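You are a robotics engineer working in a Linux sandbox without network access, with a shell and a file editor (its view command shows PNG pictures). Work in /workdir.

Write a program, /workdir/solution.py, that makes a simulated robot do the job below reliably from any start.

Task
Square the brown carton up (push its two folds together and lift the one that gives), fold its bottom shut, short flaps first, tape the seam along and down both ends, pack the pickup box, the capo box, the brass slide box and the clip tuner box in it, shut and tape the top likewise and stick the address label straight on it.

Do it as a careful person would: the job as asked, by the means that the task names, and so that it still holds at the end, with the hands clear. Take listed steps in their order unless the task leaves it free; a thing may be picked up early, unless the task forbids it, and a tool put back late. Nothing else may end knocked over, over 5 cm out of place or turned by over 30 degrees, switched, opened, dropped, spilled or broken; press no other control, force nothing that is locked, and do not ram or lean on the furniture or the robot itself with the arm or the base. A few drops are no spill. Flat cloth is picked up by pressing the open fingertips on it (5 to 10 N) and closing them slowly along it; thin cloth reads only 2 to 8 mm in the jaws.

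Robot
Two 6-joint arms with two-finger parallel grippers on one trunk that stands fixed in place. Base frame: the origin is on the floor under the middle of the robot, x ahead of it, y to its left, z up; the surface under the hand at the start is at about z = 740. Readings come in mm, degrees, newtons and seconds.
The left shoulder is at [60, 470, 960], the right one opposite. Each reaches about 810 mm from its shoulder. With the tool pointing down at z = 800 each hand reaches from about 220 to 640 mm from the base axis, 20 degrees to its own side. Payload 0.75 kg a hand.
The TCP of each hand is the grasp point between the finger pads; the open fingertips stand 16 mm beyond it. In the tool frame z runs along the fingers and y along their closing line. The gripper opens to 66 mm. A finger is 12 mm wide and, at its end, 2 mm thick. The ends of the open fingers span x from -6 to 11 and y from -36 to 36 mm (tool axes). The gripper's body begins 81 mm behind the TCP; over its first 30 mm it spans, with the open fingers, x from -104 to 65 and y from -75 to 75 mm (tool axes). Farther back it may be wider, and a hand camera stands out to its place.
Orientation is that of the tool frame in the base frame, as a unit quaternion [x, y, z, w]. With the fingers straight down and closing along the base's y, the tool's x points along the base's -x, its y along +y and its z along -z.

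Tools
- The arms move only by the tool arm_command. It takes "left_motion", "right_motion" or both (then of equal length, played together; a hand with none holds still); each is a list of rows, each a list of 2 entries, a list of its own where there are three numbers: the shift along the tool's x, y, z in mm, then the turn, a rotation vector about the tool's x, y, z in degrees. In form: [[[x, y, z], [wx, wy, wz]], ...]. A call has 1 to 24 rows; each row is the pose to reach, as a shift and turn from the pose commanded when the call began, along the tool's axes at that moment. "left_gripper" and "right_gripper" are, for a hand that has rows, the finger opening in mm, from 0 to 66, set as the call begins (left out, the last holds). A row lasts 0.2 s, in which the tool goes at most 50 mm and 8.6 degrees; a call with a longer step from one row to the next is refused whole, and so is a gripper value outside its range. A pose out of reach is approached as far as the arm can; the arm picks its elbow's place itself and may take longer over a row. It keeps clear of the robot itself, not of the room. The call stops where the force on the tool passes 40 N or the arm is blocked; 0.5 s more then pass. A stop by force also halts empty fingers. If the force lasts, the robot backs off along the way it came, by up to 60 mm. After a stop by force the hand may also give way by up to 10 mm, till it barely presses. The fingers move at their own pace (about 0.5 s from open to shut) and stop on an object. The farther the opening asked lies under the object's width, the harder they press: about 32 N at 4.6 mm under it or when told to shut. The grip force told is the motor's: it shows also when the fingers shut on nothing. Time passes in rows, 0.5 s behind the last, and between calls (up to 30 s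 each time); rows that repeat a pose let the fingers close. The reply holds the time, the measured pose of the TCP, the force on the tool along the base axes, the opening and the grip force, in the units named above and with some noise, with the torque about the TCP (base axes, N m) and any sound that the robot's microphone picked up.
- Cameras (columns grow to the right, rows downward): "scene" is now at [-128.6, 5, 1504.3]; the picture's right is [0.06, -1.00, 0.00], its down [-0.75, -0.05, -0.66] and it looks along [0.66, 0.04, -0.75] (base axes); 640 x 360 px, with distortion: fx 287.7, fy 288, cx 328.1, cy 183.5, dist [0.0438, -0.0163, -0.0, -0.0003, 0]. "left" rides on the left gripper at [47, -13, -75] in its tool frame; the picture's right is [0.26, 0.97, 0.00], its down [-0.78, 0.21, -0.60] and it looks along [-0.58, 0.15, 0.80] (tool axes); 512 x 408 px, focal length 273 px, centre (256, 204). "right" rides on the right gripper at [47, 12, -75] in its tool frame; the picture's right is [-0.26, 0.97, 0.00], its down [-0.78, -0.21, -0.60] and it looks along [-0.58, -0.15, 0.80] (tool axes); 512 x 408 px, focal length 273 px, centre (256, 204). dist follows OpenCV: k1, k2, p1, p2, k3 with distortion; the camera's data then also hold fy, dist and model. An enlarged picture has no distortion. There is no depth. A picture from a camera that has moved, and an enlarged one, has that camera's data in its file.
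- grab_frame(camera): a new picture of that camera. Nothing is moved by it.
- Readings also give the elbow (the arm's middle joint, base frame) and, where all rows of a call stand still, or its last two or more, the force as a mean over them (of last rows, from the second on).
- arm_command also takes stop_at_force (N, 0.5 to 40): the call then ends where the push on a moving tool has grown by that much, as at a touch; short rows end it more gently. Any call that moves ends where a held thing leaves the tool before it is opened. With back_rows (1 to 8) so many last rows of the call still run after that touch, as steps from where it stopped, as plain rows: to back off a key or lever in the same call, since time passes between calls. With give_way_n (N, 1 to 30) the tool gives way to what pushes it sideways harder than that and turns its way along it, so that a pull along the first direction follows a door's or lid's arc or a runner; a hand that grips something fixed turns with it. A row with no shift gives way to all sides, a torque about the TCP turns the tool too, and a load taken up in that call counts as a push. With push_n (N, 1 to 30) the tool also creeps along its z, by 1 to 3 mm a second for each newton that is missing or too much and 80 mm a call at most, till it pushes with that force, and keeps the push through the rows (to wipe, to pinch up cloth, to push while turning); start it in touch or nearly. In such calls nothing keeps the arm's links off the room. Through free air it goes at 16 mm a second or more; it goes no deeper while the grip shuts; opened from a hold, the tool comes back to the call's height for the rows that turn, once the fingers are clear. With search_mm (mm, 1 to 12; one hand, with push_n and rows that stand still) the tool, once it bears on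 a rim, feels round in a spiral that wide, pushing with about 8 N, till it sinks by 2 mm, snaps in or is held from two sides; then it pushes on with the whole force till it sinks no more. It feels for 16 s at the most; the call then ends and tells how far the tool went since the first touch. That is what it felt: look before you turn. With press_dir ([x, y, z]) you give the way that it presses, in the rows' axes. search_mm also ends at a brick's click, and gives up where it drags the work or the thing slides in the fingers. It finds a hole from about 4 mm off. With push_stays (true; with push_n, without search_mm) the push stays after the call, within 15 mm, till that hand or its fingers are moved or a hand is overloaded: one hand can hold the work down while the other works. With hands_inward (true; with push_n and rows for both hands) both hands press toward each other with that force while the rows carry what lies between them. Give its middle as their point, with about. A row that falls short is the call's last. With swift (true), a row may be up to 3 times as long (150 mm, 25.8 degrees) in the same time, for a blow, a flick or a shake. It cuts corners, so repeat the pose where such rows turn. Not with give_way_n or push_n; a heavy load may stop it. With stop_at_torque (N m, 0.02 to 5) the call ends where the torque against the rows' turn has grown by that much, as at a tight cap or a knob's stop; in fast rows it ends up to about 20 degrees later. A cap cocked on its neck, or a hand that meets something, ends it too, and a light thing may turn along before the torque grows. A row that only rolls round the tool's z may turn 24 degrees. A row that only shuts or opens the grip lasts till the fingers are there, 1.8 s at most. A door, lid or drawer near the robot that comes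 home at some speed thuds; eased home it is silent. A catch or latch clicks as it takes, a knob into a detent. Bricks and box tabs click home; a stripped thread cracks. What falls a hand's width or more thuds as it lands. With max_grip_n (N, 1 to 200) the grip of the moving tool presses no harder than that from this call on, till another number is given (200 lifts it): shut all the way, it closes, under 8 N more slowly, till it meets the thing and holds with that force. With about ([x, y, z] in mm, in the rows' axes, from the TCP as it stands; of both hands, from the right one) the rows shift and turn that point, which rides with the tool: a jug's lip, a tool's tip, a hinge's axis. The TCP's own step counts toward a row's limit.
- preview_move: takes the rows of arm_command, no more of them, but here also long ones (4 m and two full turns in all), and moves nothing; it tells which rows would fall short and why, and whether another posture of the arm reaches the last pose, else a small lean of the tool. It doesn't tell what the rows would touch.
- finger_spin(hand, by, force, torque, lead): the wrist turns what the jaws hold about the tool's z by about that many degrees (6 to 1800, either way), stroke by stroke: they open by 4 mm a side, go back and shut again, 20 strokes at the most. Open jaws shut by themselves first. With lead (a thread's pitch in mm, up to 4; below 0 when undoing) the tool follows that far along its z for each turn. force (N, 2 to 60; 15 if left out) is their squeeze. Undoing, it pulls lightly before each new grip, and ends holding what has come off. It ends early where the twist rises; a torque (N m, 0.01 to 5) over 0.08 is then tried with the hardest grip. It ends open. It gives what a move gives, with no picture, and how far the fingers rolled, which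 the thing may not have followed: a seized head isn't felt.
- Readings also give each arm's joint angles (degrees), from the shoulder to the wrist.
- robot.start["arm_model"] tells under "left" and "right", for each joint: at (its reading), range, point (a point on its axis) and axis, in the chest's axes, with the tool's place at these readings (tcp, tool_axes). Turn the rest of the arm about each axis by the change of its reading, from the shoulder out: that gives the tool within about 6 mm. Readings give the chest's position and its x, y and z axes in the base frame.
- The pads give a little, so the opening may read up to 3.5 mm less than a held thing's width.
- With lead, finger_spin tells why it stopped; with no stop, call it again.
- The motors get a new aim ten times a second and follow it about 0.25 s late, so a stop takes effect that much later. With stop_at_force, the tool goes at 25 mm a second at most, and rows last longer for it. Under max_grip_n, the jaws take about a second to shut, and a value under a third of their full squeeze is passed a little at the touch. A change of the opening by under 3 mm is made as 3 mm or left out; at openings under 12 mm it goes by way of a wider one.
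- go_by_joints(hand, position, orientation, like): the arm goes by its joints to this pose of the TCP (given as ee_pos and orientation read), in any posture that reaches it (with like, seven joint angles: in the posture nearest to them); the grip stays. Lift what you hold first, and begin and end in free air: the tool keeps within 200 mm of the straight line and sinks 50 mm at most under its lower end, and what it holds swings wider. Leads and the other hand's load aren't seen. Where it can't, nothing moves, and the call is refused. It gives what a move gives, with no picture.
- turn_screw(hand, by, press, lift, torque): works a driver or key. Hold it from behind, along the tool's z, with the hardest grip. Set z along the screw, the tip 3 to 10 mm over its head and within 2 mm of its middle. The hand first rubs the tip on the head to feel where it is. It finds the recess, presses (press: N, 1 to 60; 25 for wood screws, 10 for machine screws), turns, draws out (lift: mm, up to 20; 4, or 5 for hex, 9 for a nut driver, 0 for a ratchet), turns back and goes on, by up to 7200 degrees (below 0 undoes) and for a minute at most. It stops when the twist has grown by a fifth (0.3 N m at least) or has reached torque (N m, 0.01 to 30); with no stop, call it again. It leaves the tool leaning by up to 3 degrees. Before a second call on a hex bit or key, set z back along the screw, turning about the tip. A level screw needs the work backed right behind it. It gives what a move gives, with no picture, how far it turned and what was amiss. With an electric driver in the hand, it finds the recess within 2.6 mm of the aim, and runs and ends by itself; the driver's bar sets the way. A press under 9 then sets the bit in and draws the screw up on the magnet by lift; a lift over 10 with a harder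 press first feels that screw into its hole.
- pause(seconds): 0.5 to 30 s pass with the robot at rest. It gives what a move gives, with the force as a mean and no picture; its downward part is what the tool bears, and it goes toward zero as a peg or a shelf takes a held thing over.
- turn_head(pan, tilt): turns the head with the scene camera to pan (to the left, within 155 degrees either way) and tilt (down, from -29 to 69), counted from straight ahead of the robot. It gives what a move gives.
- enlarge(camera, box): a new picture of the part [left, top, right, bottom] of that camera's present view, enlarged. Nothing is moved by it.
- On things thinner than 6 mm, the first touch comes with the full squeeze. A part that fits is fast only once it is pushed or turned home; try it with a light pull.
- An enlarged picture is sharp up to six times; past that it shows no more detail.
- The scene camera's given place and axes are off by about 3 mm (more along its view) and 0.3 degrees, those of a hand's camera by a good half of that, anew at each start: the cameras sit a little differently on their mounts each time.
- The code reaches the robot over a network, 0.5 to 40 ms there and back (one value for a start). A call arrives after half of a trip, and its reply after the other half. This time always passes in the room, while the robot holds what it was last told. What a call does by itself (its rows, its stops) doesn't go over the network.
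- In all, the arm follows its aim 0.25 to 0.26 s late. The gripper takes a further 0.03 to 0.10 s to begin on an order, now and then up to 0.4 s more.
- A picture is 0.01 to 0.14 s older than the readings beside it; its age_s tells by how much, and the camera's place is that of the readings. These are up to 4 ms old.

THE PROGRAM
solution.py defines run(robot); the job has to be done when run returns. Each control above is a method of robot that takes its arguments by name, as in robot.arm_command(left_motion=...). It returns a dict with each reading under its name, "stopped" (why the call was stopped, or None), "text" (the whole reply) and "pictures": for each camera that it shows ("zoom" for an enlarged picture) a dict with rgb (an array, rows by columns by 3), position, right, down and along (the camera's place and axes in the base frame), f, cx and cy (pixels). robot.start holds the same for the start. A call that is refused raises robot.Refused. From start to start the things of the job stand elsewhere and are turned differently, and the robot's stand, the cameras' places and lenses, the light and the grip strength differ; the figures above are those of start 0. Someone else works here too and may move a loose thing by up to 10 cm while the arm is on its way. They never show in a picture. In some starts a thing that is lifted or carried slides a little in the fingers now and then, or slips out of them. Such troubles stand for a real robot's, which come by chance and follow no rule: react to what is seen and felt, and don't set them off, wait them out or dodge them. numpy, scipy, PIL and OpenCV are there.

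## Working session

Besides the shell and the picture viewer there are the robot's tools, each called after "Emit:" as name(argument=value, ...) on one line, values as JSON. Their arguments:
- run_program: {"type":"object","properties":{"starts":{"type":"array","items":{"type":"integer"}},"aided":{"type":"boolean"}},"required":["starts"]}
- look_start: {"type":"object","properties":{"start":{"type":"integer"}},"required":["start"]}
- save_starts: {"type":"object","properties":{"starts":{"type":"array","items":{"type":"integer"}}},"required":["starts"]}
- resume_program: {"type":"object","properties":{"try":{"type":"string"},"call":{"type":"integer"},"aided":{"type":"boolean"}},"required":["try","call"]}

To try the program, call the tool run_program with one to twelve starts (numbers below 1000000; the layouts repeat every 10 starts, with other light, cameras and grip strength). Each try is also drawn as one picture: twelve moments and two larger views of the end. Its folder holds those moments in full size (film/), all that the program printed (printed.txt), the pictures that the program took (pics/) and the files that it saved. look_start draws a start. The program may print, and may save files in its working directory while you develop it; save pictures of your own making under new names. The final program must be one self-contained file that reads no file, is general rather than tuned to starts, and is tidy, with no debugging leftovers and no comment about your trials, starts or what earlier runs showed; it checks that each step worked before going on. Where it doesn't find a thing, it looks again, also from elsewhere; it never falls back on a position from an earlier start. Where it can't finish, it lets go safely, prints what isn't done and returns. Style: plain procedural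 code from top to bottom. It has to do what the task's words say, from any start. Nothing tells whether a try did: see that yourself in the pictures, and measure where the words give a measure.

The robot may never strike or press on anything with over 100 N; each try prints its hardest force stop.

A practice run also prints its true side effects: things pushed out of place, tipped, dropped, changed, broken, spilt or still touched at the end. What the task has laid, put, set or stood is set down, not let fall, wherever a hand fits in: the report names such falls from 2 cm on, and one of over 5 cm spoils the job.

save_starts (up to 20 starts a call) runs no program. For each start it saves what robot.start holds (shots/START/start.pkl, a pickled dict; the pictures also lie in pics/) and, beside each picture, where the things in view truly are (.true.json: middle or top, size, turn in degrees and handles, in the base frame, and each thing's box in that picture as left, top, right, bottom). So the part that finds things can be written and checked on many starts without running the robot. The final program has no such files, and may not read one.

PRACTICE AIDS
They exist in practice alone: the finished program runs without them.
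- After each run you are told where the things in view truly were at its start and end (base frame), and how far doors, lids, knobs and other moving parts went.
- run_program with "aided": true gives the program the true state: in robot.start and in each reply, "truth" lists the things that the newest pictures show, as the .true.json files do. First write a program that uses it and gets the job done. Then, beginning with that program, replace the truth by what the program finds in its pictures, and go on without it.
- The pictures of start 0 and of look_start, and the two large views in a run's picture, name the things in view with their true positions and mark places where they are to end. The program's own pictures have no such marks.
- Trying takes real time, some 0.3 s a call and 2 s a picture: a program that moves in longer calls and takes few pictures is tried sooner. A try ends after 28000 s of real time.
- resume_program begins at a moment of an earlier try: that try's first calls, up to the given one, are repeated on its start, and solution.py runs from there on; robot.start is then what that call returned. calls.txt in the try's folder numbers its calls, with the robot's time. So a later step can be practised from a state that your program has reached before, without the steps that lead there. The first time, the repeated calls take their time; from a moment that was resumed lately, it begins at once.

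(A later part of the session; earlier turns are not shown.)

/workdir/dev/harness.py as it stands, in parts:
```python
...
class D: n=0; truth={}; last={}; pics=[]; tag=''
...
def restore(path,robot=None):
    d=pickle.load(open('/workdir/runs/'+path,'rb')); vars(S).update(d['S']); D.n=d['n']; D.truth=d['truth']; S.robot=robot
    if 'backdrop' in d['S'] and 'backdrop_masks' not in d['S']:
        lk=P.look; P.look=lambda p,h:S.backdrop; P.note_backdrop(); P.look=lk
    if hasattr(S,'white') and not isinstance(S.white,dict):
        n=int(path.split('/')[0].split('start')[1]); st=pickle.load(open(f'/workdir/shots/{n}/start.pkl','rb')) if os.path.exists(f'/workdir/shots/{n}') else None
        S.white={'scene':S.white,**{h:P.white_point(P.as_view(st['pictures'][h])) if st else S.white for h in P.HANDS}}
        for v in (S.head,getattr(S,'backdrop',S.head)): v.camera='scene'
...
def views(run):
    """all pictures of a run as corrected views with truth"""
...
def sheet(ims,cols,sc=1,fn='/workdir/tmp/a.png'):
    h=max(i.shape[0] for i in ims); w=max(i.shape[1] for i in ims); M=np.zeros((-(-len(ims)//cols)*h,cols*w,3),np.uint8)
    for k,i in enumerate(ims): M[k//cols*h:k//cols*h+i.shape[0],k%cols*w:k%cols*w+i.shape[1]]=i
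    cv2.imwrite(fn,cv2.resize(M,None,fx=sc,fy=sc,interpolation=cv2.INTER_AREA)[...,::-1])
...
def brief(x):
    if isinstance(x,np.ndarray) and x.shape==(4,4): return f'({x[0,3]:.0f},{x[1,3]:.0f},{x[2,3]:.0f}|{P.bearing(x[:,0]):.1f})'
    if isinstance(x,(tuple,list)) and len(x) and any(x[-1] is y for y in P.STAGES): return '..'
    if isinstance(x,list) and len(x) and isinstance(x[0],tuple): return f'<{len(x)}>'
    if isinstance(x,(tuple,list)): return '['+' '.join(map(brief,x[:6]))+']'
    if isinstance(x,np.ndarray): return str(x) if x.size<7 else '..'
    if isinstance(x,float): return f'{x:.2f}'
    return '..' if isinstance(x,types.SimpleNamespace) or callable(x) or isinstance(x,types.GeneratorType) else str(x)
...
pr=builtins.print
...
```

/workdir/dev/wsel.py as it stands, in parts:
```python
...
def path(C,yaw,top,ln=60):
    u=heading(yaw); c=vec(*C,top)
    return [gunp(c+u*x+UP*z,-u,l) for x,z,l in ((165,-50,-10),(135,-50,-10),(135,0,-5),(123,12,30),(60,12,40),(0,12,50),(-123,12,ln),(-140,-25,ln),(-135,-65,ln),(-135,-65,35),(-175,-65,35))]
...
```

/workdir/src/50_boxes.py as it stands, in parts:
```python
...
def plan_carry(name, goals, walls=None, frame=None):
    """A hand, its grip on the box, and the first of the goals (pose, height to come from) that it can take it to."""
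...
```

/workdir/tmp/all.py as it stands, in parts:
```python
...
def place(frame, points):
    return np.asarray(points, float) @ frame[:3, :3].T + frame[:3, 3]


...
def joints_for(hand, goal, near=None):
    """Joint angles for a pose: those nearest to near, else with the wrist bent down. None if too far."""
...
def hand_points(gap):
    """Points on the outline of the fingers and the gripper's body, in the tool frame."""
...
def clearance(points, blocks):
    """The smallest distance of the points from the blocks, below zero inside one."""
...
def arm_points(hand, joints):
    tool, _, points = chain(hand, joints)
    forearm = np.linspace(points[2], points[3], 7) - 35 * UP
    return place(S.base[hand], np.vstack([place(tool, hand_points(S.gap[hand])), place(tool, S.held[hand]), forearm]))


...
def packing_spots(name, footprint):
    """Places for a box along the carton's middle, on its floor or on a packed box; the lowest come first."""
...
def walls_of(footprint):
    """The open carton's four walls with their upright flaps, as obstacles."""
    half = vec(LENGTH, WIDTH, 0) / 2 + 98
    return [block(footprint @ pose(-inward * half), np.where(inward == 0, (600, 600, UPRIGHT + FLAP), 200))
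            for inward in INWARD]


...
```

```bash
cd /workdir; cat src/60_square.py src/65_flaps.py
```

```text
# ---------------------------------------------------------------- squaring the carton up

def see_tube():
    found = seek(find_tube, vec(430, 20, TABLE + 60))
    need(found is not None, "the carton was not found")
    fold, angle = found[:2]
    left, right = min(0, WIDTH * cos(angle)), max(0, WIDTH * cos(angle)) + LENGTH
    S.blocks["carton"] = block(fold @ pose(X * (left + right) / 2), (right - left + 4, TUBE, WIDTH * sin(angle) + 7))
    return fold, angle


def at_folds(fold, angle, squeeze=0.0, off=vec(0, 0, 0)):
    """The left fingertips at the crease of the left fold, the right fingers against the fold that is to rise."""
    yaw, u = bearing(fold[:, 0]), fold[:3, 0]
    slant = pointing(yaw + np.interp(angle, (40, 85), (25, 0)), 43 + angle / 32) @ turn(UP, 90)
    up_wall = vec(cos(angle), 0, sin(angle)) * np.interp(angle, (30, 50), (0, 8))
    left = tip_at(place(fold, vec(-4, 0, 3.5) + up_wall + off * (-1, 1, 1)), slant)
    over = np.interp(angle, (55, 90), (0, 1))
    right = tip_at(place(fold, vec(LENGTH + 3 + WIDTH * cos(angle) + 9 * over, 0, max(2, WIDTH * sin(angle) - 6)) + off),
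                   pointing(yaw + 180, 12 - 27 * over))
    return {"left": (left, u * squeeze), "right": (right, -u * squeeze - UP * 4.5 * over)}


def move_both(stations, **options):
    return move(**{hand: [station[hand] for station in stations] for hand in HANDS}, **options)


def fingertips(hand):
    return place(actual(hand), TIP)


def on_top_wall(hand, fold, angle, height=0.0, force=0.0):
    """A hand's open fingertips on the lying tube's upper wall, near its own end of it."""
    along, tool = (45, (0, 25)) if hand == "left" else (212, (180, 30))
    point = place(fold, (along + WIDTH * cos(angle), 0, 6 + WIDTH * sin(angle) + height))
    return tip_at(point, pointing(bearing(fold[:, 0]) + tool[0], tool[1])), -UP * force


def flat_zone(fold):
    """Points that the flat carton takes up, and the hands as they come to its folds."""
    fingers = [place(at_folds(fold, 2, off=X * out)[hand][0], hand_points(gap))
               for hand, gap in zip(HANDS, (0, 40)) for out in (0, 12)]
    return np.vstack(fingers + [place(fold, list(product(np.linspace(0, 410, 11), np.linspace(-135, 135, 7), [8])))])


def work_zone():
    """Points over the parts of the table that the carton needs, and the tape gun and the hand that takes it."""
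    area = vec(*[(S.work[0, 3] + x, y, TABLE + 20) for x in range(-155, 156, 31) for y in range(-222, 150, 31)])
    gun = shifted(S.gun, gun_draw(S.gun))
    return np.vstack([area, place(gun, np.vstack([ROLL[:16, 0], [0 * X]])), gun_hand_points(gun)])


def place_to_open(fold):
    """Where the flat carton can be opened well: where it is, or else as near to that as can be."""
    fixed = [S.blocks[name] for name in ("feeder", "leaflet", "stand", *GUN_PARTS)]

    def merit(spot):
        x, y, _ = place(spot, X * 205)
        off_middle = max(abs(x - S.work[0, 3] - 15) - 80, abs(y - 10) - 70, 0)
        askew = max(abs(bearing(spot[:, 0]) + 90) - 12, 0)
        return min(clearance(flat_zone(spot), fixed), 5 if spot is fold else 12) - off_middle - askew

    if merit(fold) >= 5:
        return fold
    spots = [flat_pose(S.work[0, 3] + x, y, yaw) @ pose(-X * 205)
             for x, y, yaw in product(range(-45, 76, 15), range(-30, 61, 15), (-82, -90, -98))]
    best = max(spots, key=lambda spot: merit(spot) - apart(spot, fold) / 40 - turned(spot, fold) / 20)
    return best if merit(best) > merit(fold) + 4 else fold


def on_flat(fold, angle, height=0.0, force=0.0):
    """Both hands' open fingertips on the nearly flat carton, well apart."""
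    slope = vec(cos(angle), 0, sin(angle))
    return {hand: (tip_at(place(fold, spot + UP * (6 + height)), pointing(bearing(fold[:, 0]) + 90 - SIDE[hand] * 25, 5)),
                   -UP * force) for hand, spot in zip(HANDS, (slope * 60, slope * WIDTH + X * 140))}


def drag_flat(seen, angle, goal):
    """Press on the flat carton, on its near side if it lies far off, and slide it to the goal."""
    nearer = pose(-Y * np.clip(place(seen, X * 310)[0] - 470, 0, 100))
    fold, goal = seen @ nearer, goal @ nearer
    for hand in HANDS:
        travel(hand, on_flat(fold, angle, 60)[hand][0], 60)
    if apart(see_tube()[0], seen) < 14:
        move_both([on_flat(fold, angle, 10)] + [on_flat(fold, a, force=5) for a in (angle, angle / 2, 2)], step=8, hold=1)
        move_both([on_flat(between(fold, goal, share), 2, force=5) for share in (0.25, 0.5, 0.75, 1)], step=10, swing=2)
        move_both([on_flat(goal, angle, height) for height in (5, 60)], step=12)


def leave_folds(fold, angle, lifted):
    """Let the lifted fold down again and take the hands off."""
    if not S.adrift:
        move_both([at_folds(fold, a, 4) for a in np.linspace(lifted, angle, 5)], step=10)
    move(**{hand: [tip_at(fingertips(hand) + UP * z - fold[:3, 0] * SIDE[hand] * 14, aim(hand)[:3, :3]) for z in (1, 90)]
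            for hand in HANDS}, step=12)


def opened_to(angle):
    """The lying tube, if it is seen to be opened about so far."""
    found = find_tube(look(vec(430, 20, TABLE + 60), 520))
    return found[:2] if found is not None and abs(found[1] - angle) < 15 else None


def open_tube(seen, angle, squeeze, height):
    """Push the folds together, lift the one that gives and bring the tube to where it will be stood up.

    The flat carton only gives when it is pushed at the height of its crease, so that is felt from the table.
    """
    for hand, gap in zip(HANDS, (0, 40)):
        travel(hand, at_folds(seen, angle, off=vec(12, 0, 60))[hand][0], gap)
    if apart(see_tube()[0], seen) > 14:
        return None
    stopped = move_both([at_folds(seen, angle, off=vec(12, 0, z)) for z in (15, 3, -5)], step=10, hold=1)
    floor = fingertips("left")[2] - TABLE
    if stopped or floor > 9:
        return leave_folds(seen, angle, angle)
    fold, lifted = shifted(seen, UP * (floor + height - 3.5)), max(40, angle + 10)
    if move_both([at_folds(fold, angle, off=X * 12)] + [at_folds(fold, angle, push) for push in (2, 6)], step=4, hold=1):
        return leave_folds(fold, angle, angle)
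    angles = np.linspace(angle, lifted, 12)
    stopped = move_both([at_folds(fold, a, np.interp(a, (15, 40), (squeeze, 8))) for a in angles], step=5, hold=1)
    if stopped or not opened_to(lifted):
        return leave_folds(fold, angle, lifted)
    goal = flat_pose(S.work[0, 3], -30, -80) @ pose(-X * LENGTH / 2)
    stopped = move_both([at_folds(between(fold, goal, share), lifted * (1 - share) + 94 * share, 8 - 5 * share)
                         for share in np.linspace(0, 1, 12)], step=12, swing=3, hold=1)
    return leave_folds(goal, 40, 94) if stopped else opened_to(94) or leave_folds(goal, 40, 94)


def overbend(fold, angle):
    """Bend the tube's creases well past square, so that they spring back to square."""
    u = fold[:3, 0]
    move(left=[shifted(actual("left"), shift) for shift in (-u * 40 + UP * 20, -u * 60 + UP * 200)], step=30)
    move(left=[on_top_wall("left", fold, angle, height) for height in (40, 12)], grips={"left": 60})
    move(left=on_top_wall("left", fold, angle, force=6), step=6, hold=1)
    move(right=[shifted(actual("right"), shift) for shift in (u * 25, u * 40 + UP * 60)])
    move(right=[on_top_wall("right", fold, angle, height) for height in (40, 12)], grips={"right": 60})
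    move(right=on_top_wall("right", fold, angle, force=5), step=6, hold=1)
    nudge("left", UP * 40, UP * 90 - u * 220, step=30)
    sway_tube(fold, angle, 146)


def sway_tube(fold, start, end):
    """With the right fingers on the upper wall, lean the tube from one angle to another, and let it come back."""
    move(right=[on_top_wall("right", fold, angle, force=4) for angle in np.linspace(start, end, 8)], step=14, hold=1)
    move(right=[on_top_wall("right", fold, angle, force=4) for angle in np.linspace(end, 90, 8)], step=14, hold=1)
    move(right=on_top_wall("right", fold, 90, 50), step=8)


def square_carton():
    pushes = cycle([(14, 2.9), (15, 1.9), (15, 3.9), (16, 2.9)])
    survey()
    for _ in range(12):
        park(*HANDS)
        fold, angle = see_tube()
        if abs(angle - 90) < 5:
            return
        if angle > 70:
            travel("right", on_top_wall("right", fold, angle, 40)[0], 60)
            move(right=[on_top_wall("right", fold, angle, 10), on_top_wall("right", fold, angle, force=5)], step=8)
            sway_tube(fold, angle, 145 if angle < 90 else 35)
            continue
        angle, goal = 2.5 if angle < 6 else angle, place_to_open(fold)
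        if angle < 6:
            clear_zone(np.vstack([flat_zone(between(fold, goal, share)) for share in (0.5, 1)] + [work_zone()]))
        if goal is not fold:
            drag_flat(fold, angle, goal)
            continue
        opened = open_tube(fold, angle, *next(pushes))
        if opened is not None:
            overbend(*opened)
    raise Failed("the carton could not be squared up")


def stand_carton():
    """Take the lying tube by its upper bottom flap and stand it, bottom up, at the work place."""
    for _ in range(3):
        fold, angle = see_tube()
        held = pose((WIDTH * cos(angle) - 45, 24 - TUBE, WIDTH + 4), axes(heading(50), UP))
        lying, standing = fold @ pose((LENGTH / 2, TUBE / 2, 0)), S.work @ pose(-Y * (WIDTH / 2 + 2))
        midway = flat_pose(*place(S.work, 0 * X)[:2], bearing(fold[:, 0])) @ pose(-Y * (WIDTH / 2 + 2))
        way = [lying @ held @ pose(-UP * 65), lying @ held]
        way += [between(lying, midway, sin(tilt)) @ pose(UP * 12, turn(X, -tilt)) @ held for tilt in range(0, 91, 10)]
        way += [between(midway, standing, share) @ pose(UP * 12, turn(X, -90)) @ held for share in (0.33, 0.67, 1)]
        way += [standing @ pose(-UP, turn(X, -90)) @ held @ pose(-UP * back) for back in (0, 75)]
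        way = max(way, [tool @ pose(0, turn(UP, 180)) for tool in way], key=lambda way: path_joints("left", way)[1])
        travel("left", way[0], 60)
        if apart(see_tube()[0], fold) < 12:
            move(left=way[1], step=15)
            grip("left", 0)
            move(left=way[2:-2], step=15, swing=5)
            move(left=way[-2], step=5, hold=1)
            grip("left", 50)
            move(left=way[-1], step=15)
            S.blocks["carton"] = block(S.work, (LENGTH, WIDTH, TUBE))
        park("left")
        if see_standing(BOTTOM_UP, [OPEN]) is not None:
            return
    raise Failed("the carton could not be stood on its top")


# ---------------------------------------------------------------- folding the flaps

def see_carton(rim, stages=STAGES):
    seen = see_standing(rim, stages) or see_standing(rim)
    need(seen is not None, "the carton is no longer standing where it can be seen")
    return seen


def at(frame, tool, force=np.zeros(3)):
    """A waypoint that is given in a frame of the carton."""
    return frame @ tool, frame[:3, :3] @ force


def folded(flap, angle):
    """The direction from a flap's hinge to its edge."""
    return UP * cos(angle) + INWARD[flap] * sin(angle)


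def short_flap_ramp(flap, angle):
    """Shut fingers whose sloping side bears on a short flap's edge, so that pressing down folds it in."""
    lean = np.interp(angle, (40, 100), (48, 0))
    side = max(angle, lean + 22)
    rotation = axes(Y * 0.45 - folded(flap, lean) * 0.89, folded(flap, lean + 90) * -INWARD[flap][0])
    hinge = vec(0, 25, -4) - INWARD[flap] * 119
    return tip_at(hinge + FLAP * folded(flap, angle) - 28 * folded(flap, side) - 3 * folded(flap, side + 90), rotation)


def fold_short_flap(top, flap, start, end):
    first = short_flap_ramp(flap, start)
    travel("right", top @ shifted(first, vec(0, -40, 70)), 0)
    move(right=[top @ shifted(first, UP * z) for z in (25, 8)], step=15)
    stopped = move(right=[at(top, short_flap_ramp(flap, angle), INWARD[flap] * 1.5 - UP * 4)
                          for angle in range(start, end + 1, 5)], step=8, hold=1)
    nudge("right", UP * 60, UP * 160 - top[:3, 1] * 50, step=20)
    return stopped


def short_flap_hold(height, back=0):
    """Open fingers that hold both short flaps down, clear of the front flap's way."""
    tilt = 32 + height / 12
    rotation = axes(Y * 0.3 - folded(RIGHT, tilt) * 0.954, -folded(RIGHT, tilt + 90))
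    rotation = rotation if rotation[1, 0] < 0 else rotation @ turn(UP, 180)
    return tip_at(vec(58 - back, 54, height - 4) + 34.5 * folded(RIGHT, tilt + 90), rotation)


def long_flap_ramp(flap, angle, height=0.0):
    """Shut fingers that lie across a long flap's edge, always with the same spot, so that they do not drag it."""
    rotation = pointing(115, np.interp(angle, (30, 90), (95, 45)))
    edge = vec(72, -WIDTH / 2, height) + FLAP * folded(FRONT, angle)
    return pose(0, turn(UP, 180 * (flap == BACK))) @ pose(edge - rotation @ vec(14, 0, -5), rotation)


def fold_long_flap(top, flap, start, hold_short):
    """Fold a long flap right down and let it come back; for the first part, hold the short flaps under it."""
    hand = "right" if flap == FRONT else "left"
    travel(hand, top @ long_flap_ramp(flap, start, 45), 0)
    if hold_short:
        travel("left", top @ short_flap_hold(160, 60), 66)
        move(left=[top @ short_flap_hold(*where) for where in ((105, 25), (70, 5), (35, 0))]
             + [at(top, short_flap_hold(0), -UP * 6)], step=10)
    down = [at(top, long_flap_ramp(flap, angle), -UP * (5 + angle / 40)) for angle in [*range(start, 90, 5), 93]]
    first = max(1, (45 - start) // 5)
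    stopped = move(**{hand: [top @ long_flap_ramp(flap, start, 8)] + down[:first]}, step=8, hold=1)
    if hold_short:
        move(left=[top @ short_flap_hold(*where) for where in ((50, 0), (110, 25), (170, 120))], step=20)
    if not stopped and lag(hand)[2] < 14:
        back = [at(top, long_flap_ramp(flap, angle), UP * (40 - angle) / 12) for angle in range(85, 39, -5)]
        move(**{hand: down[first:] + down[-1:] + back}, step=8)
    nudge(hand, UP * 60, UP * 70 - top[:3, :3] @ INWARD[flap] * 70)


def on_flap(flap, angle, along):
    """The point of a long flap that a fingertip follows as it presses the flap down."""
    return X * along - INWARD[flap] * WIDTH / 2 + 58 * folded(flap, angle) + 2 * folded(flap, angle - 90)


def seam_hold(angle, height=0.0):
    """Open fingers with one tip on the back flap; when that is down, the other is on the front flap."""
    return tip_at(on_flap(BACK, angle, -60) + vec(0, -28, height), pointing(0, 45))


def hold_shut(top):
    """Press both long flaps down, and leave the left hand on them."""
    front = {angle: tip_at(on_flap(FRONT, angle, 60), pointing(115, 42)) for angle in range(30, 91, 10)}
    travel("right", top @ shifted(front[30], vec(0, -15, 55)), 0)
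    travel("left", top @ seam_hold(30, 55), 56)
    move(right=[at(top, front[angle], UP * (30 - angle) / 10) for angle in front], step=8, hold=1)
    move(left=[at(top, seam_hold(angle), UP * (30 - angle) / 7) for angle in front], step=8, hold=1)
    move(left=at(top, seam_hold(90), -UP * 11), right=top @ shifted(front[90], vec(0, -10, 50)), step=8)
    S.busy.add("left")
    S.blocks["carton"] = block(flat_pose(*top[:2, 3], bearing(top[:, 0])), (LENGTH + 6, WIDTH + 6, top[2, 3] - TABLE + 5))
    park("right")


def shift_carton(top, angles):
    """Pinch an upright flap and draw the carton over the table, as far toward the work place as the arm can."""
    start, rim, ways = flat_pose(*top[:2, 3], bearing(top[:, 0])), top[2, 3] - TABLE, []
    for flap in [flap for flap in (FRONT, BACK, LEFT, RIGHT) if abs(angles[flap]) < 15]:
        edge = UP * (rim - 2) - INWARD[flap] * (LENGTH, WIDTH, 0) / 2 + (FLAP - 26) * folded(flap, angles[flap])
        for share, hand, end, pitch in product((1, 0.6, 0.3), HANDS, (90, -90), (0, 20, 40)):
            held = tip_at(edge, pointing(bearing(INWARD[flap]) + end, pitch))
            way = [between(start, S.work, t) @ held for t in np.linspace(0, share, 6)]
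            way = [shifted(way[0], UP * 55), *way, shifted(way[-1], UP * 55)]
            ways.append((share + min(path_joints(hand, way)[1], 12) / 12, hand, way))
    _, hand, way = max(ways, key=lambda entry: entry[0])
    travel(hand, way[0], 44)
    if not move(**{hand: way[1]}, step=10):
        grip(hand, 0)
        move(**{hand: [shifted(tool, UP * 2) for tool in way[1:-1]]}, step=10, swing=3, hold=1)
        grip(hand, 44)
    nudge(hand, UP * 55)


def off_work_place(top):
    return np.linalg.norm(top[:2, 3] - S.work[:2, 3]) > 22 or abs(wrap(bearing(top[:, 0]) - bearing(S.work[:, 0]))) > 6


def shut_flaps(rim):
    """Fold the short flaps, then the long ones, looking after each one; the left hand ends holding them shut."""
    for _ in range(14):
        park(*HANDS)
        top, angles = see_carton(rim)
        short = min(RIGHT, LEFT, key=lambda flap: angles[flap] > 45)
        if off_work_place(top) and np.abs(angles).min() < 15:
            shift_carton(top, angles)
        elif angles[short] < 45:
            fold_short_flap(top, short, int(max(angles[short] - 5, 0)), 120 if rim == BOTTOM_UP else 105)
        elif angles[FRONT] < 27:
            fold_long_flap(top, FRONT, int(angles[FRONT]), hold_short=True)
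        elif angles[BACK] < 27:
            fold_long_flap(top, BACK, int(angles[BACK]), hold_short=False)
        else:
            hold_shut(top)
            return
    raise Failed("the flaps could not be shut")
```

```bash
cd /workdir; cat src/70_tape.py src/45_carton.py
```

```text
# ---------------------------------------------------------------- taping

GUN_GRIP = pose((-177, 33.6, 1), pointing(180, -42))
GUN_PARTS = ("roll", "handle", "roller")
ROLLER = 12.0
NOSE = np.vstack([drum(0, 0, ROLLER, -24, 24), prism(vec([-11, -6], [-9, -5], [-57, 85], [-59, 84]), -24, 24)])
END = LENGTH / 2 + 3
WALL, OVER, TAPE_DOWN = END + ROLLER, ROLLER + 1.5, 55.0


def gun_way(gun, held):
    """Tool poses from above down to the lying gun, turned a little if the wrist needs that."""
    tool = gun @ held
    ways = [[pose(tool[:3, 3] + UP * z, turn(UP, yaw) @ tool[:3, :3] @ turn(Y, z / 6)) for z in (70, 35, 0)]
            for yaw in sorted(range(-14, 15), key=abs)]
    return max(ways, key=lambda way: min(path_joints("right", way)[1], 4))


def gun_hand_points(gun):
    return np.vstack([place(tool, hand_points(66)) for tool in gun_way(gun, GUN_GRIP)])


def gun_draw(gun):
    """How far the gun has to be drawn away from the robot's stand before the hand can take it."""
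    points, along = gun_hand_points(gun), gun[:3, 0]
    draw = next((far for far in range(0, 150, 5) if clearance(points + along * far, [S.blocks["stand"]]) > 7), 0)
    return along * (draw + 6 * (draw > 0))


def slide_gun(goal):
    """Take the lying gun by its neck from above and slide it to the goal."""
    held = pose((-192, 33.6, 1), pointing(0, 8))
    travel("right", shifted(S.gun @ held, UP * 70), 50)
    if gun_still_there() and not move(right=S.gun @ held, step=8, hold=1):
        grip("right", 0)
        move(right=shifted(goal @ held, UP * 2), step=6, swing=2, hold=1)
        grip("right", 50)
    nudge("right", UP * 70)
    park("right")


def see_gun():
    gun = seek(find_gun, S.gun[:3, 3])
    need(gun is not None, "the tape gun was not found")
    note_gun(gun)
    return gun


def gun_still_there():
    again = find_gun(look(place(S.gun, ROLL_AT), 520))
    return again is not None and np.linalg.norm(place(again, ROLL_AT) - place(S.gun, ROLL_AT)) < 8


def hold_gun(held):
    """Note how the gun sits in the right hand."""
    S.gun_grip = held
    S.held["right"] = place(inverse(held), np.vstack([ROLL[:16, 0], ROLL[:16, 3], HANDLE[:4, 0], [0 * X]]))
    S.load["right"], S.contact["right"] = (5.5, place(inverse(held), (-120, 48, 0))), inverse(held)[:3, 3]


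def take_gun():
    homes = []
    for _ in range(6):
        gun = see_gun()
        if gun_draw(gun).any():
            homes.append(gun)
            slide_gun(shifted(gun, gun_draw(gun)))
            continue
        way = gun_way(gun, GUN_GRIP)
        travel("right", way[0], 66)
        if gun_still_there():
            stopped = move(right=way[1:], step=8, hold=1)
            grip("right", 66 if stopped else 0)
            if 15 < gap_of("right") < 26:
                for part in GUN_PARTS:
                    del S.blocks[part]
                S.gun, S.gun_place, S.gun_home = None, gun, (homes + [gun])[0]
                hold_gun(GUN_GRIP)
                move(right=way[1::-1], step=8)
                S.busy.add("right")
                return
            grip("right", 66)
            move(right=way[1::-1])
        park("right")
    raise Failed("the tape gun could not be gripped")


def gun_in_hand(view, tool):
    """How the gun sits in the fingers, in which it may have tipped and slid; None if it is not seen there."""
    masks = colours(view)
    parts = [(np.vstack([ROLL, NOSE]), evidence(masks, "orange", "red") + 1.3 * masks["brown"] - masks["white"]),
             (HANDLE, evidence(masks, "red") - masks["white"])]

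    def held(values):
        return GUN_GRIP @ pose(values[:3], turn(values[3:]))

    def merit(values):
        fit = sum(covered(view, place(tool @ inverse(held(values)), faces), weights) for faces, weights in parts)
        return fit - np.sum((values / (2, 0.3, 2, 0.3, 4, 0.3)) ** 2)

    guesses = [vec(x, 0, z, 0, tip, 0) for tip in range(-24, 25, 6) for x in (-10, 0, 10) for z in (-10, 0, 10)]
    values = climb(merit, max(guesses, key=merit), vec(4, 1, 4, 1, 3, 1), 3)[0]
    roll = outline(view, place(tool @ inverse(held(values)), ROLL))
    return held(values) if cv2.mean(parts[0][1], roll)[0] > 0.35 else None


def put_gun_back():
    way = gun_way(S.gun_place, pose(S.gun_grip[:3, 3] * (1, 1, 0), GUN_GRIP[:3, :3]))
    travel("right", way[0], pace=0.6)
    move(right=[way[1], shifted(way[2], UP * 12)], step=6)
    S.load["right"] = (0.0, TIP)
    move(right=way[2], step=3, hold=1)
    grip("right", 66)
    empty_hand("right")
    move(right=way[1::-1])
    note_gun(S.gun_place)
    S.busy.discard("right")
    park("right")
    if apart(see_gun(), S.gun_home) > 18:
        slide_gun(S.gun_home)
        see_gun()


def roller_at(top, along, height, lean, force=np.zeros(3)):
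    """A waypoint with the gun's roller over the seam's line and its handle leaning toward the near end."""
    nose = X * sin(lean) - UP * cos(lean)
    return at(top, pose((along, 0, height), np.column_stack([nose, np.cross(-Y, nose), -Y])) @ S.gun_grip, force)


def beside_tape(aside, height):
    """The left fingers where they press on the carton once the gun has passed."""
    return tip_at(vec(35, 55 + aside, 6 + height), pointing(-48, 48))


def roll(top, *stations, brace=None, step=6):
    """Take the roller through stations; the left hand, if it braces the carton, pushes so hard along the seam."""
    holding = None if brace is None else (aim("left"), top[:3, 0] * brace - UP * 17)
    return move(left=holding, right=[roller_at(top, *station) for station in stations], step=step, swing=3, hold=1)


def roller_place(top):
    return place(inverse(top), gun_pose()[:3, 3])


def start_tape(rim, force):
    """Roll the tape's end up the far wall and onto the seam. The push may slide the carton, so it is looked at anew."""
    top = see_carton(rim, [SHUT])[0]
    roll(top, (WALL + 25, -35, -15), (WALL + 4, -TAPE_DOWN, -15), brace=0, step=12)
    roll(top, (WALL, -TAPE_DOWN, -15, -X * force), brace=force - 4.5)
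    roll(top, (WALL, 0, -10, -X * force), (WALL - 4, OVER + 2, 0, -X * 4), (END - 16, OVER + 4, 15), brace=3)
    for inset in (16, 28, 40):
        top = see_carton(rim, [SHUT])[0]
        roll(top, (END - inset, OVER + 3, 18), (END - inset, OVER, 20, -UP * 12), brace=0)
        if roller_place(top)[2] > 3:
            roll(top, (70, OVER, 22, -UP * 12))
            return top
        roll(top, (WALL, OVER, 15), (END, OVER + 8, 15))
    raise Failed("the roller could not be brought onto the seam")


def end_tape(top, force):
    """Roll the tape along the seam and down the near wall, and cut it there."""
    lifted = shifted(aim("left"), UP * 35 - top[:3, 0] * 20)
    move(left=[lifted, top @ tip_at(vec(-60, 140, 45), pointing(-10, 30)), top @ beside_tape(80, 35)], step=20)
    roll(top, (-50, OVER, 28, -UP * 12), step=8)
    move(left=[top @ beside_tape(0, 25), top @ beside_tape(0, 6), at(top, beside_tape(0, 0), -UP * 17)], step=10,
         grips={"left": 0}, hold=1)
    roll(top, (8 - END, OVER, 32, -UP * 12), (-END, OVER, 48, -UP * 8), (-WALL, 0, 58, -UP * 2), (-WALL - 2, -12, 62))
    roll(top, (-WALL, -14, 62, X * force), brace=4.5 - force)
    roll(top, (-WALL, 7 - TAPE_DOWN, 62, X * force), step=4)
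    S.heard = ""
    for lean in (45, 35, 27, 20):
        if "snap" not in S.heard:
            roll(top, (-WALL, 7 - TAPE_DOWN, lean, X * 5))
    clear = roller_at(top, -WALL - 35, 7 - TAPE_DOWN, 35)[0]
    move(right=[clear, shifted(clear, top[:3, :3] @ vec(20, -170, 40))], step=15)
    nudge("left", UP * 70)
    S.busy.discard("left")


def tape_seam(rim, force):
    take_gun()
    top = see_carton(rim, [SHUT])[0]
    travel("right", roller_at(top, END + 55, 40, 5)[0], pace=0.6)
    held = gun_in_hand(look(place(top, (END + 40, 0, 170)), 400), actual("right"))
    need(held is not None, "the tape gun was lost")
    hold_gun(held)
    move(right=roller_at(top, END + 45, 20, 0))
    end_tape(start_tape(rim, force), force)
    put_gun_back()
    park("left")


def under_tape(view, top, end=0):
    """The share of the seam that is under tape, or that of the upper part of the far (1) or near (-1) wall."""
    strip = cuboid(vec(0, 12, 28), END * end, 0, -33) if end else cuboid(vec(LENGTH - 10, 12, 0), low=3)
    return cv2.mean(colours(view)["orange"].astype(np.float32), outline(view, place(top, strip)))[0]


def is_taped(rim):
    """Whether the tape shows along the seam and down both ends. The far end is looked at from the right hand."""
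    top, angles = see_carton(rim)
    view = look(top[:3, 3], 360)
    if angles.min() < 80 or min(under_tape(view, top), under_tape(view, top, -1)) < 0.9:
        return False
    eye, wall = place(top, [(END + 110, -150, 50), (END, 0, -25)])
    postures = [joints_for("right", pose(eye, axes(wall - eye, -UP) @ turn(UP, spin)) @ inverse(S.mount["right"]))
                for spin in range(0, 360, 30)]
    postures = [joints for joints in postures if joint_margin("right", joints) > 5]
    travel("right", max(postures, key=lambda joints: room_for("right", [joints])), 66)
    share = under_tape(hand_look("right"), top, 1)
    park("right")
    return share > 0.8


def seal(rim):
    """Shut the flaps that are uppermost and tape them, if need be once more and harder."""
    for force in (7.5, 9, 10):
        shut_flaps(rim)
        tape_seam(rim, force)
        if is_taped(rim):
            return
    raise Failed("the tape did not stick all along the seam and down both ends")


# ---------------------------------------------------------------- seeing the carton

LENGTH, WIDTH, FLAP, TUBE = 240.0, 170.0, 85.0, 271.0
# Heights over the table of the flaps' hinges: standing on the open top flaps, and on the taped bottom.
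BOTTOM_UP, UPRIGHT = 187.0, 103.0
# The flaps' inward directions in the carton's frame, whose x runs along the seam.
RIGHT, BACK, LEFT, FRONT = range(4)
INWARD = np.array([-X, -Y, X, Y])
# How far the flaps stand folded in at the stages of shutting them.
OPEN, SHUT = vec(0, 0, 0, 0), vec(90, 90, 90, 90)
STAGES = (OPEN, vec(60, 0, 60, 0), vec(87, 0, 87, 45), vec(87, 45, 87, 45), SHUT)


def tube_faces(angle):
    """The carton lying on a long wall, its short walls raised by an angle. The origin is in its left fold."""
    x, z = WIDTH * cos(angle), WIDTH * sin(angle) + 6
    section = vec([-2, 0], [LENGTH + 2, 0], [LENGTH + 2 + x, z], [-2 + x, z])
    return prism(section, -TUBE / 2, TUBE / 2)[..., [0, 2, 1]]


def carton_faces(rim, flaps=(0, 0, 0, 0), skew=0.0):
    """The standing carton: four walls, its four upper flaps, folded in by these angles, and its floor."""
    corners = vec([1, 1], [-1, 1], [-1, -1], [1, -1]) * (LENGTH + 4, WIDTH + 4) / 2
    corners[:, 0] += corners[:, 1] * sin(skew)
    walls = prism(corners, 0, rim)[:4]
    hinges = walls[:, [3, 2]] - UP * vec(4, 0, 4, 0)[:, None, None]
    lips = FLAP * (cos(vec(*flaps))[:, None] * UP + sin(vec(*flaps))[:, None] * INWARD)
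    return np.vstack([walls, np.hstack([hinges, hinges[:, ::-1] + lips[:, None]]), [walls[:, 0]]])


def carton_evidence(view):
    """Per pixel: 1 for what must be the carton, -1 for what cannot be it, else 0."""
    masks = colours(view)
    rows, columns = np.indices(view.rgb.shape[:2])
    pixels = project(S.backdrop, on_plane(view, np.dstack([columns, rows]), UP * TABLE)).astype(np.float32)
    doubtful, paper = (cv2.remap(mask, pixels, None, cv2.INTER_NEAREST) > 0 for mask in S.backdrop_masks)
    doubtful |= outline(view, place(gun_pose(), np.vstack([ROLL, cuboid(vec(90, 90, 54), -25, 25, -27)]))) > 0
    card = (masks["brown"] | masks["orange"]) & ~doubtful
    return card.astype(np.float32) - (masks["table"] | masks["white"] & paper)


def note_backdrop():
    """Remember what is brown or white beside the table and on the leaflet, and find the table's front edge."""
    view = S.backdrop = look(vec(520, 0, TABLE + 60), 900)
    masks = colours(view)
    top = cv2.morphologyEx(masks["table"].astype(np.uint8), cv2.MORPH_OPEN, np.ones((5, 5)))
    points = on_plane(view, np.argwhere(top)[:, ::-1], UP * TABLE)
    points = points[(points[:, 0] < 800) & (np.abs(points[:, 1]) < 700)]
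    hull = cv2.convexHull(points[:, :2].astype(np.float32))[:, 0]
    S.table_edge = next(x for x in range(100, 800, 4) if cv2.pointPolygonTest(hull, (x, -50), False) > 0) + 12
    inside = outline(view, [np.c_[hull, np.full(len(hull), TABLE)]])
    inside[outline(view, place(S.blocks["leaflet"][0], cuboid(S.blocks["leaflet"][1] - (0, 0, 8), low=8))) > 0] = 0
    S.backdrop_masks = [cv2.dilate((mask & (inside == 0)).astype(np.uint8), np.ones((3, 3)))
                        for mask in (masks["brown"] | masks["orange"], masks["white"])]


def fit_carton(view, faces_for, guesses):
    """The pose and shape value for which the carton's outline fits best, or None if it fits badly."""
    weights = carton_evidence(view)

    def faces(values):
        return place(flat_pose(*values[:3]), faces_for(values[3]))

    def merit(values):
        return covered(view, faces(values), weights)

    guesses, rough = sorted(guesses, key=merit), []
    while guesses and len(rough) < 4:
        rough.append(climb(merit, guesses[-1], vec(20, 20, 8, 6), 1))
        guesses = [guess for guess in guesses if abs(guess[2] - guesses[-1][2]) > 20]
    values, score = climb(merit, max(rough, key=lambda entry: entry[1])[0], vec(8, 8, 4, 6))
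    near = cv2.dilate(outline(view, faces(values)), np.ones((61, 61)))
    quality = score / max(np.count_nonzero((weights > 0) & (near > 0)), 0.4 * outline(view, faces(values)).sum(), 1)
    return (flat_pose(*values[:3]), values[3], quality) if quality > 0.9 else None


def carton_spots(view, height):
    return [points.mean(0) for points in blobs(view, carton_evidence(view) > 0, TABLE + height, 20000)[:1]]


def find_tube(view):
    """The left fold of the lying carton, with x toward the right one, and how far it is opened; or None."""
    guesses = [np.r_[on_plane(view, project(view, np.r_[spot, TABLE]), UP * (TABLE + WIDTH / 2 * sin(angle)))[:2]
                     - heading(yaw)[:2] * (LENGTH + WIDTH * cos(angle)) / 2, yaw, angle]
               for spot in carton_spots(view, 0) for yaw in range(-150, -29, 6) for angle in range(2, 120, 11)]
    return fit_carton(view, tube_faces, guesses) if guesses else None


def find_standing(view, rim, flaps):
    """The middle of the standing carton's footprint, with x along the seam, and its skew; or None."""
    guesses = [np.r_[spot + (x, y), yaw, 0] for spot in carton_spots(view, rim / 2 + 30)
               for yaw in range(-150, 30, 12) for x in (-30, 0, 30) for y in (-20, 0, 20)]
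    return fit_carton(view, lambda skew: carton_faces(rim, flaps, skew), guesses) if guesses else None


def hidden(view, points, faces):
    """Which of the points lie behind one of the faces, which are parallelograms."""
    eye = view.frame[:3, 3]
    behind = np.zeros(len(points), bool)
    for a, b, _, d in faces:
        s, t, depth = np.linalg.solve(np.column_stack([b - a, d - a, a - eye]) + 1e-6, (points - eye).T)
        behind |= (depth < -1.01) & (0 < s / -depth) & (s / -depth < 1) & (0 < t / -depth) & (t / -depth < 1)
    return behind


def flap_angles(view, footprint, rim, skew, guess):
    """How far each flap is folded in: so that its free edges show best, and it hides nothing that shows."""
    weights = carton_evidence(view)
    light = np.log(cv2.GaussianBlur(grey(view).astype(np.float32), (0, 0), 0.8) + 20)
    slope = np.hypot(cv2.Sobel(light, -1, 1, 0), cv2.Sobel(light, -1, 0, 1))
    edges = cv2.GaussianBlur(np.minimum(cv2.dilate(slope, np.ones((3, 3))), 0.5), (0, 0), 1.5)

    def contrast(faces, chosen, sides):
        points = np.vstack([np.linspace(faces[chosen, k], faces[chosen, (k + 1) % 4], count).reshape(-1, 3)
                            for k, count in sides])
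        pixels = project(view, points[~hidden(view, points, faces)]).astype(np.float32)
        return cv2.remap(edges, pixels[None], None, cv2.INTER_LINEAR) - 0.25

    def merit(angles):
        faces = place(footprint, carton_faces(rim, angles, skew))
        return (contrast(faces, slice(4, 8), ((1, 8), (2, 20), (3, 8))).sum()
                + contrast(faces, slice(0, 4), ((0, 20), (1, 8))).clip(0).sum() + covered(view, faces, weights) / 250)

    best = guess
    for flap in (FRONT, BACK, LEFT, RIGHT) * 2:
        lowest = 78 if flap in (LEFT, RIGHT) and max(best[FRONT], best[BACK]) > 24 else -20
        best = max((np.where(np.arange(4) == flap, angle, best) for angle in range(lowest, 100, 2)), key=merit)
    return best


def see_standing(rim, stages=STAGES):
    """The standing carton's frame at the height of its hinges and its flaps' angles, or None."""
    view = look(vec(S.work[0, 3], -50, TABLE + rim / 2 + 40), 500)
    fits = [(find_standing(view, rim, flaps), flaps) for flaps in stages]
    found, flaps = max(fits, key=lambda fit: fit[0][2] if fit[0] else 0)
    if found is None:
        return None
    if flaps is not SHUT:
        flaps = flap_angles(view, found[0], rim, found[1], flaps)
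        found = find_standing(view, rim, flaps) or found
    lean = max(0, -FLAP * sin(flaps.min()))
    S.blocks["carton"] = block(found[0], (LENGTH + 6 + 2 * lean, WIDTH + 6 + 2 * lean, rim + FLAP * cos(flaps.min()) + 3))
    return found[0] @ pose(UP * rim), flaps
```

```bash
cd /workdir; cat dev/reg_box.py; cat runs/103_start119/out.txt | cut -c1-400; python3 - <<'E'
import sys; sys.path.insert(0,'dev')
from harness import *
from prog import *
restore('103_start119/ck_523_carry_box.pkl')
for k,v in D.truth.items():
    if 'wall' not in k and 'flap' not in k: pr(k,{a:b for a,b in v.items() if a not in('name','box')})
for k,(f,s) in S.blocks.items(): pr(k,brief(f),s)
E
```

```text
import sys; sys.path.insert(0,'/workdir/dev')
from harness import *
from prog import *
rf=P.refit
def refit2(*a): D.r=rf(*a); return D.r
P.refit=refit2; res={k:[] for k in BOXES}; seen=set()
for d in sorted(sum((glob.glob(f'runs/{r}*') for r in sys.argv[1:]),[])):
    run=d[5:]; V=views(run)
    for c in glob.glob(d+'/ck_*_carry_box.pkl'):
        n=int(c.split('ck_')[1].split('_')[0]); restore(c[5:])
        for v in [v for v in V if n<v.n<=n+7 and v.kind in HANDS]:
            name=min([k for k in S.unpacked],key=lambda k:apart(S.blocks[k][0],v.frame@pose(UP*150))); frame,size=S.blocks[name]; t=v.truth.get(name+' box')
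            key=(run,name,tuple(np.round(v.frame[:3,3]/10)))
            if key in seen or not t: continue
            seen.add(key); r=box_again(v,name,frame,size); f=frame@flat_pose(*D.r[0],0); e=place(inverse(f),t['centre'])
            res[name].append([e[0],e[1],wrap(t['yaw']-bearing(f[:,0]),180),D.r[1],place(inverse(frame),t['centre'])[1]])
            if r is None or abs(e[1])>4.5 or D.r[1]<.9: pr(run,v.n,name,r is not None,np.array(res[name][-1]),D.r[0])
for k,v in res.items(): v=np.array(v); pr(k,len(v),'rms',np.sqrt((v**2).mean(0)),'max',abs(v).max(0),'share',v[:,3].min().round(2))
72 s2 80:(pickup) 101:(capo) 124:(brass ) 148:(clip t) 170:open_tube(14)=[(390,99,740|-80.6) 89.92] 188:sway_tube(146) 198:sway_tube(145)  @[411 -44] -76.0
204 s3 
  [372] right hand out of reach, approached as far as the arm can : row 1 (row 1: the arm would meet the robot's body; short by 7.0 mm and 0.0 degrees)
217 s4 220:short(0) 228:short(2) 236:long(3) 250:long(1) 260:hold_shut 266:take_gun 279:start_tape 287:end_tape 326:is_taped=False 331:hold_shut 337:take_gun 350:start_tape(9) 358:end_tape(9) EXC <lambda>>seal>tape_seam>put_gun_back>travel>need  @[ 326 -121] -38.0
Trouble in the step 'shut and tape its bottom': the right arm was stopped on its way: right hand out of reach, approached as far as the arm can.
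412 s4 394:slide_gun 415:hold_shut 422:take_gun 435:start_tape 443:end_tape 475:slide_gun 490:is_taped=True  @[ 346 -139] -34.0
497 s5 501:turn_over 
  [529] STOP stopped in row 5 (left hand): at 48 N
  [543] STOP stopped in row 5 (left hand): at 49 N
  [557] STOP stopped in row 5 (left hand): at 48 N
  [571] STOP stopped in row 5 (left hand): at 47 N
  [585] STOP stopped in row 5 (left hand): at 47 N
  [599] STOP stopped in row 5 (left hand): at 49 N
  [613] STOP stopped in row 5 (left hand): at 49 N
  [627] STOP stopped in row 5 (left hand): at 44 N
518 s6 523:(pickup) 537:(pickup) 551:(pickup) 565:(pickup) 579:(pickup) 593:(pickup) 607:(pickup) 621:(pickup) 635:(pickup) 660:(capo) 687:(capo) 715:(capo) 743:(capo) 770:(capo) EXC pack_boxes>need 
Trouble in the step 'pack the boxes': the boxes could not all be packed.
799 s6 804:(capo) 829:(brass ) 854:(clip t) 
873 s7 876:shift_carton 887:short(0) 895:short(2) 903:long(3) 918:long(1) 928:hold_shut 935:take_gun 948:start_tape 956:end_tape 979:slide_gun 985:is_taped=True  @[448   8] -38.0
992 s8 993:take_label 1068:label_error=[ 2.1 -3.7  3.1] 1070:label_error=[-0.2 -2.1  0.2] 
1078 s9 1081:label_error=[ 1.6  3.5 -4.4] 
Done: the carton is packed, taped and labelled.
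pickup box {'centre': [481.0, 342.0, 758.0], 'size': [95.0, 54.0, 36.0], 'yaw': 90.0, 'tilt': 0, 'foot_top_z': [740.0, 776.0]}
inside {'top': [405.0, 1.0, 748.0], 'size': [228.0, 158.0], 'yaw': -101.0}
capo box {'centre': [444.0, -282.0, 753.0], 'size': [95.0, 50.0, 26.0], 'yaw': -1.0, 'tilt': 0, 'foot_top_z': [740.0, 766.0]}
brass slide box {'centre': [302.0, 362.0, 757.0], 'size': [72.0, 34.0, 34.0], 'yaw': 90.0, 'tilt': 0, 'foot_top_z': [740.0, 774.0]}
clip tuner box {'centre': [320.0, -281.0, 755.0], 'size': [68.0, 52.0, 30.0], 'yaw': 179.0, 'tilt': 0, 'foot_top_z': [740.0, 770.0]}
address label {'centre': [582.0, 398.0, 815.0], 'size': [76.0, 114.0, 0.0], 'yaw': -91.0, 'tilt': 0, 'foot_top_z': [814.0, 816.0]}
carton leaflet {'centre': [803.0, 80.0, 873.0], 'size': [420.0, 193.0, 265.0], 'yaw': -93.0, 'tilt': 0, 'foot_top_z': [740.0, 1005.0]}
label feeder {'centre': [608.0, 398.0, 777.0], 'size': [120.0, 118.0, 75.0], 'yaw': -91.0, 'tilt': 0, 'foot_top_z': [740.0, 815.0]}
red tape gun {'centre': [548.0, -374.0, 769.0], 'size': [307.0, 125.0, 58.0], 'yaw': 25.0, 'tilt': 0, 'foot_top_z': [740.0, 798.0], 'handles': [[470.0, -429.0, 769.0]]}
brown carton {'centre': [490.0, -15.0, 792.0], 'size': [240.0, 101.0, 4.0], 'yaw': -101.0, 'tilt': 90, 'foot_top_z': [742.0, 843.0]}
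table (600,0,540|0.0) [1200. 2400.  200.]
stand (0,0,633|0.0) [ 360. 1400.  200.]
leaflet (769,97,700|-2.8) [160. 480. 315.]
feeder (601,398,740|0.6) [124. 118.  75.]
carton (403,2,740|-100.7) [246. 176. 191.]
pickup (477,342,740|90.5) [95. 54. 36.]
capo (444,-280,740|0.7) [95. 50. 26.]
brass slide (298,362,740|90.0) [72. 34. 34.]
clip tuner (320,-279,740|0.3) [68. 52. 30.]
roll (574,-345,740|25.3) [104. 104.  54.]
handle (472,-421,740|25.3) [130.  22.  46.]
roller (667,-350,740|25.3) [80. 60. 56.]
```

```bash
cd /workdir; sed -n 520,536p runs/103_start119/calls.txt | cut -c1-260; python3 - <<'E'
import sys; sys.path.insert(0,'dev')
from harness import *
from prog import *
restore('103_start119/ck_523_carry_box.pkl')
fp=S.blocks['carton'][0]
hand,held,goal,h=plan_carry('pickup',packing_spots('pickup',fp),walls_of(fp))
f=S.blocks['pickup'][0]; T=f@held; pr(hand,T,joints_for(hand,T))
for k,b in S.blocks.items(): pr(k,round(clearance(place(T,hand_points(66)),[b]),1),round(clearance(arm_points(hand,joints_for(hand,T)),[b]),1))
V=[v for v in views('103_start119') if 523<=v.n<=545]
pr([(v.n,v.kind) for v in V])
sheet([v.rgb for v in V if v.kind in HANDS][:4],2)
E
```

```text
520 1216.9 s arm_command
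521 1216.9 s enlarge
522 1216.9 s enlarge
523 1217.3 s enlarge
524 1222.0 s arm_command
525 1222.8 s arm_command
526 1222.8 s grab_frame
527 1223.7 s arm_command
528 1223.7 s grab_frame
529 1225.3 s arm_command
530 1226.7 s arm_command
531 1228.0 s arm_command
532 1228.7 s go_by_joints
533 1232.7 s arm_command
534 1233.8 s arm_command
535 1233.8 s enlarge
536 1233.8 s enlarge
left [[  0.   -1.    0.  477.1]
 [ -1.   -0.    0.  355.8]
 [  0.    0.   -1.  769. ]
 [  0.    0.    0.    1. ]] [ 16.1  32.4 103.   -0.3  44.7 106.9]
table 13.0 13.0
stand 221.1 221.1
leaflet 188.2 188.2
feeder 4.0 4.0
carton 168.9 168.9
pickup 8.0 8.0
capo 551.6 551.6
brass slide 109.6 109.6
clip tuner 557.4 557.4
roll 576.7 576.7
handle 677.1 677.1
roller 627.0 627.0
[(523, 'zoom'), (526, 'left'), (528, 'left'), (535, 'zoom'), (536, 'zoom'), (537, 'zoom'), (540, 'left'), (542, 'left')]
```

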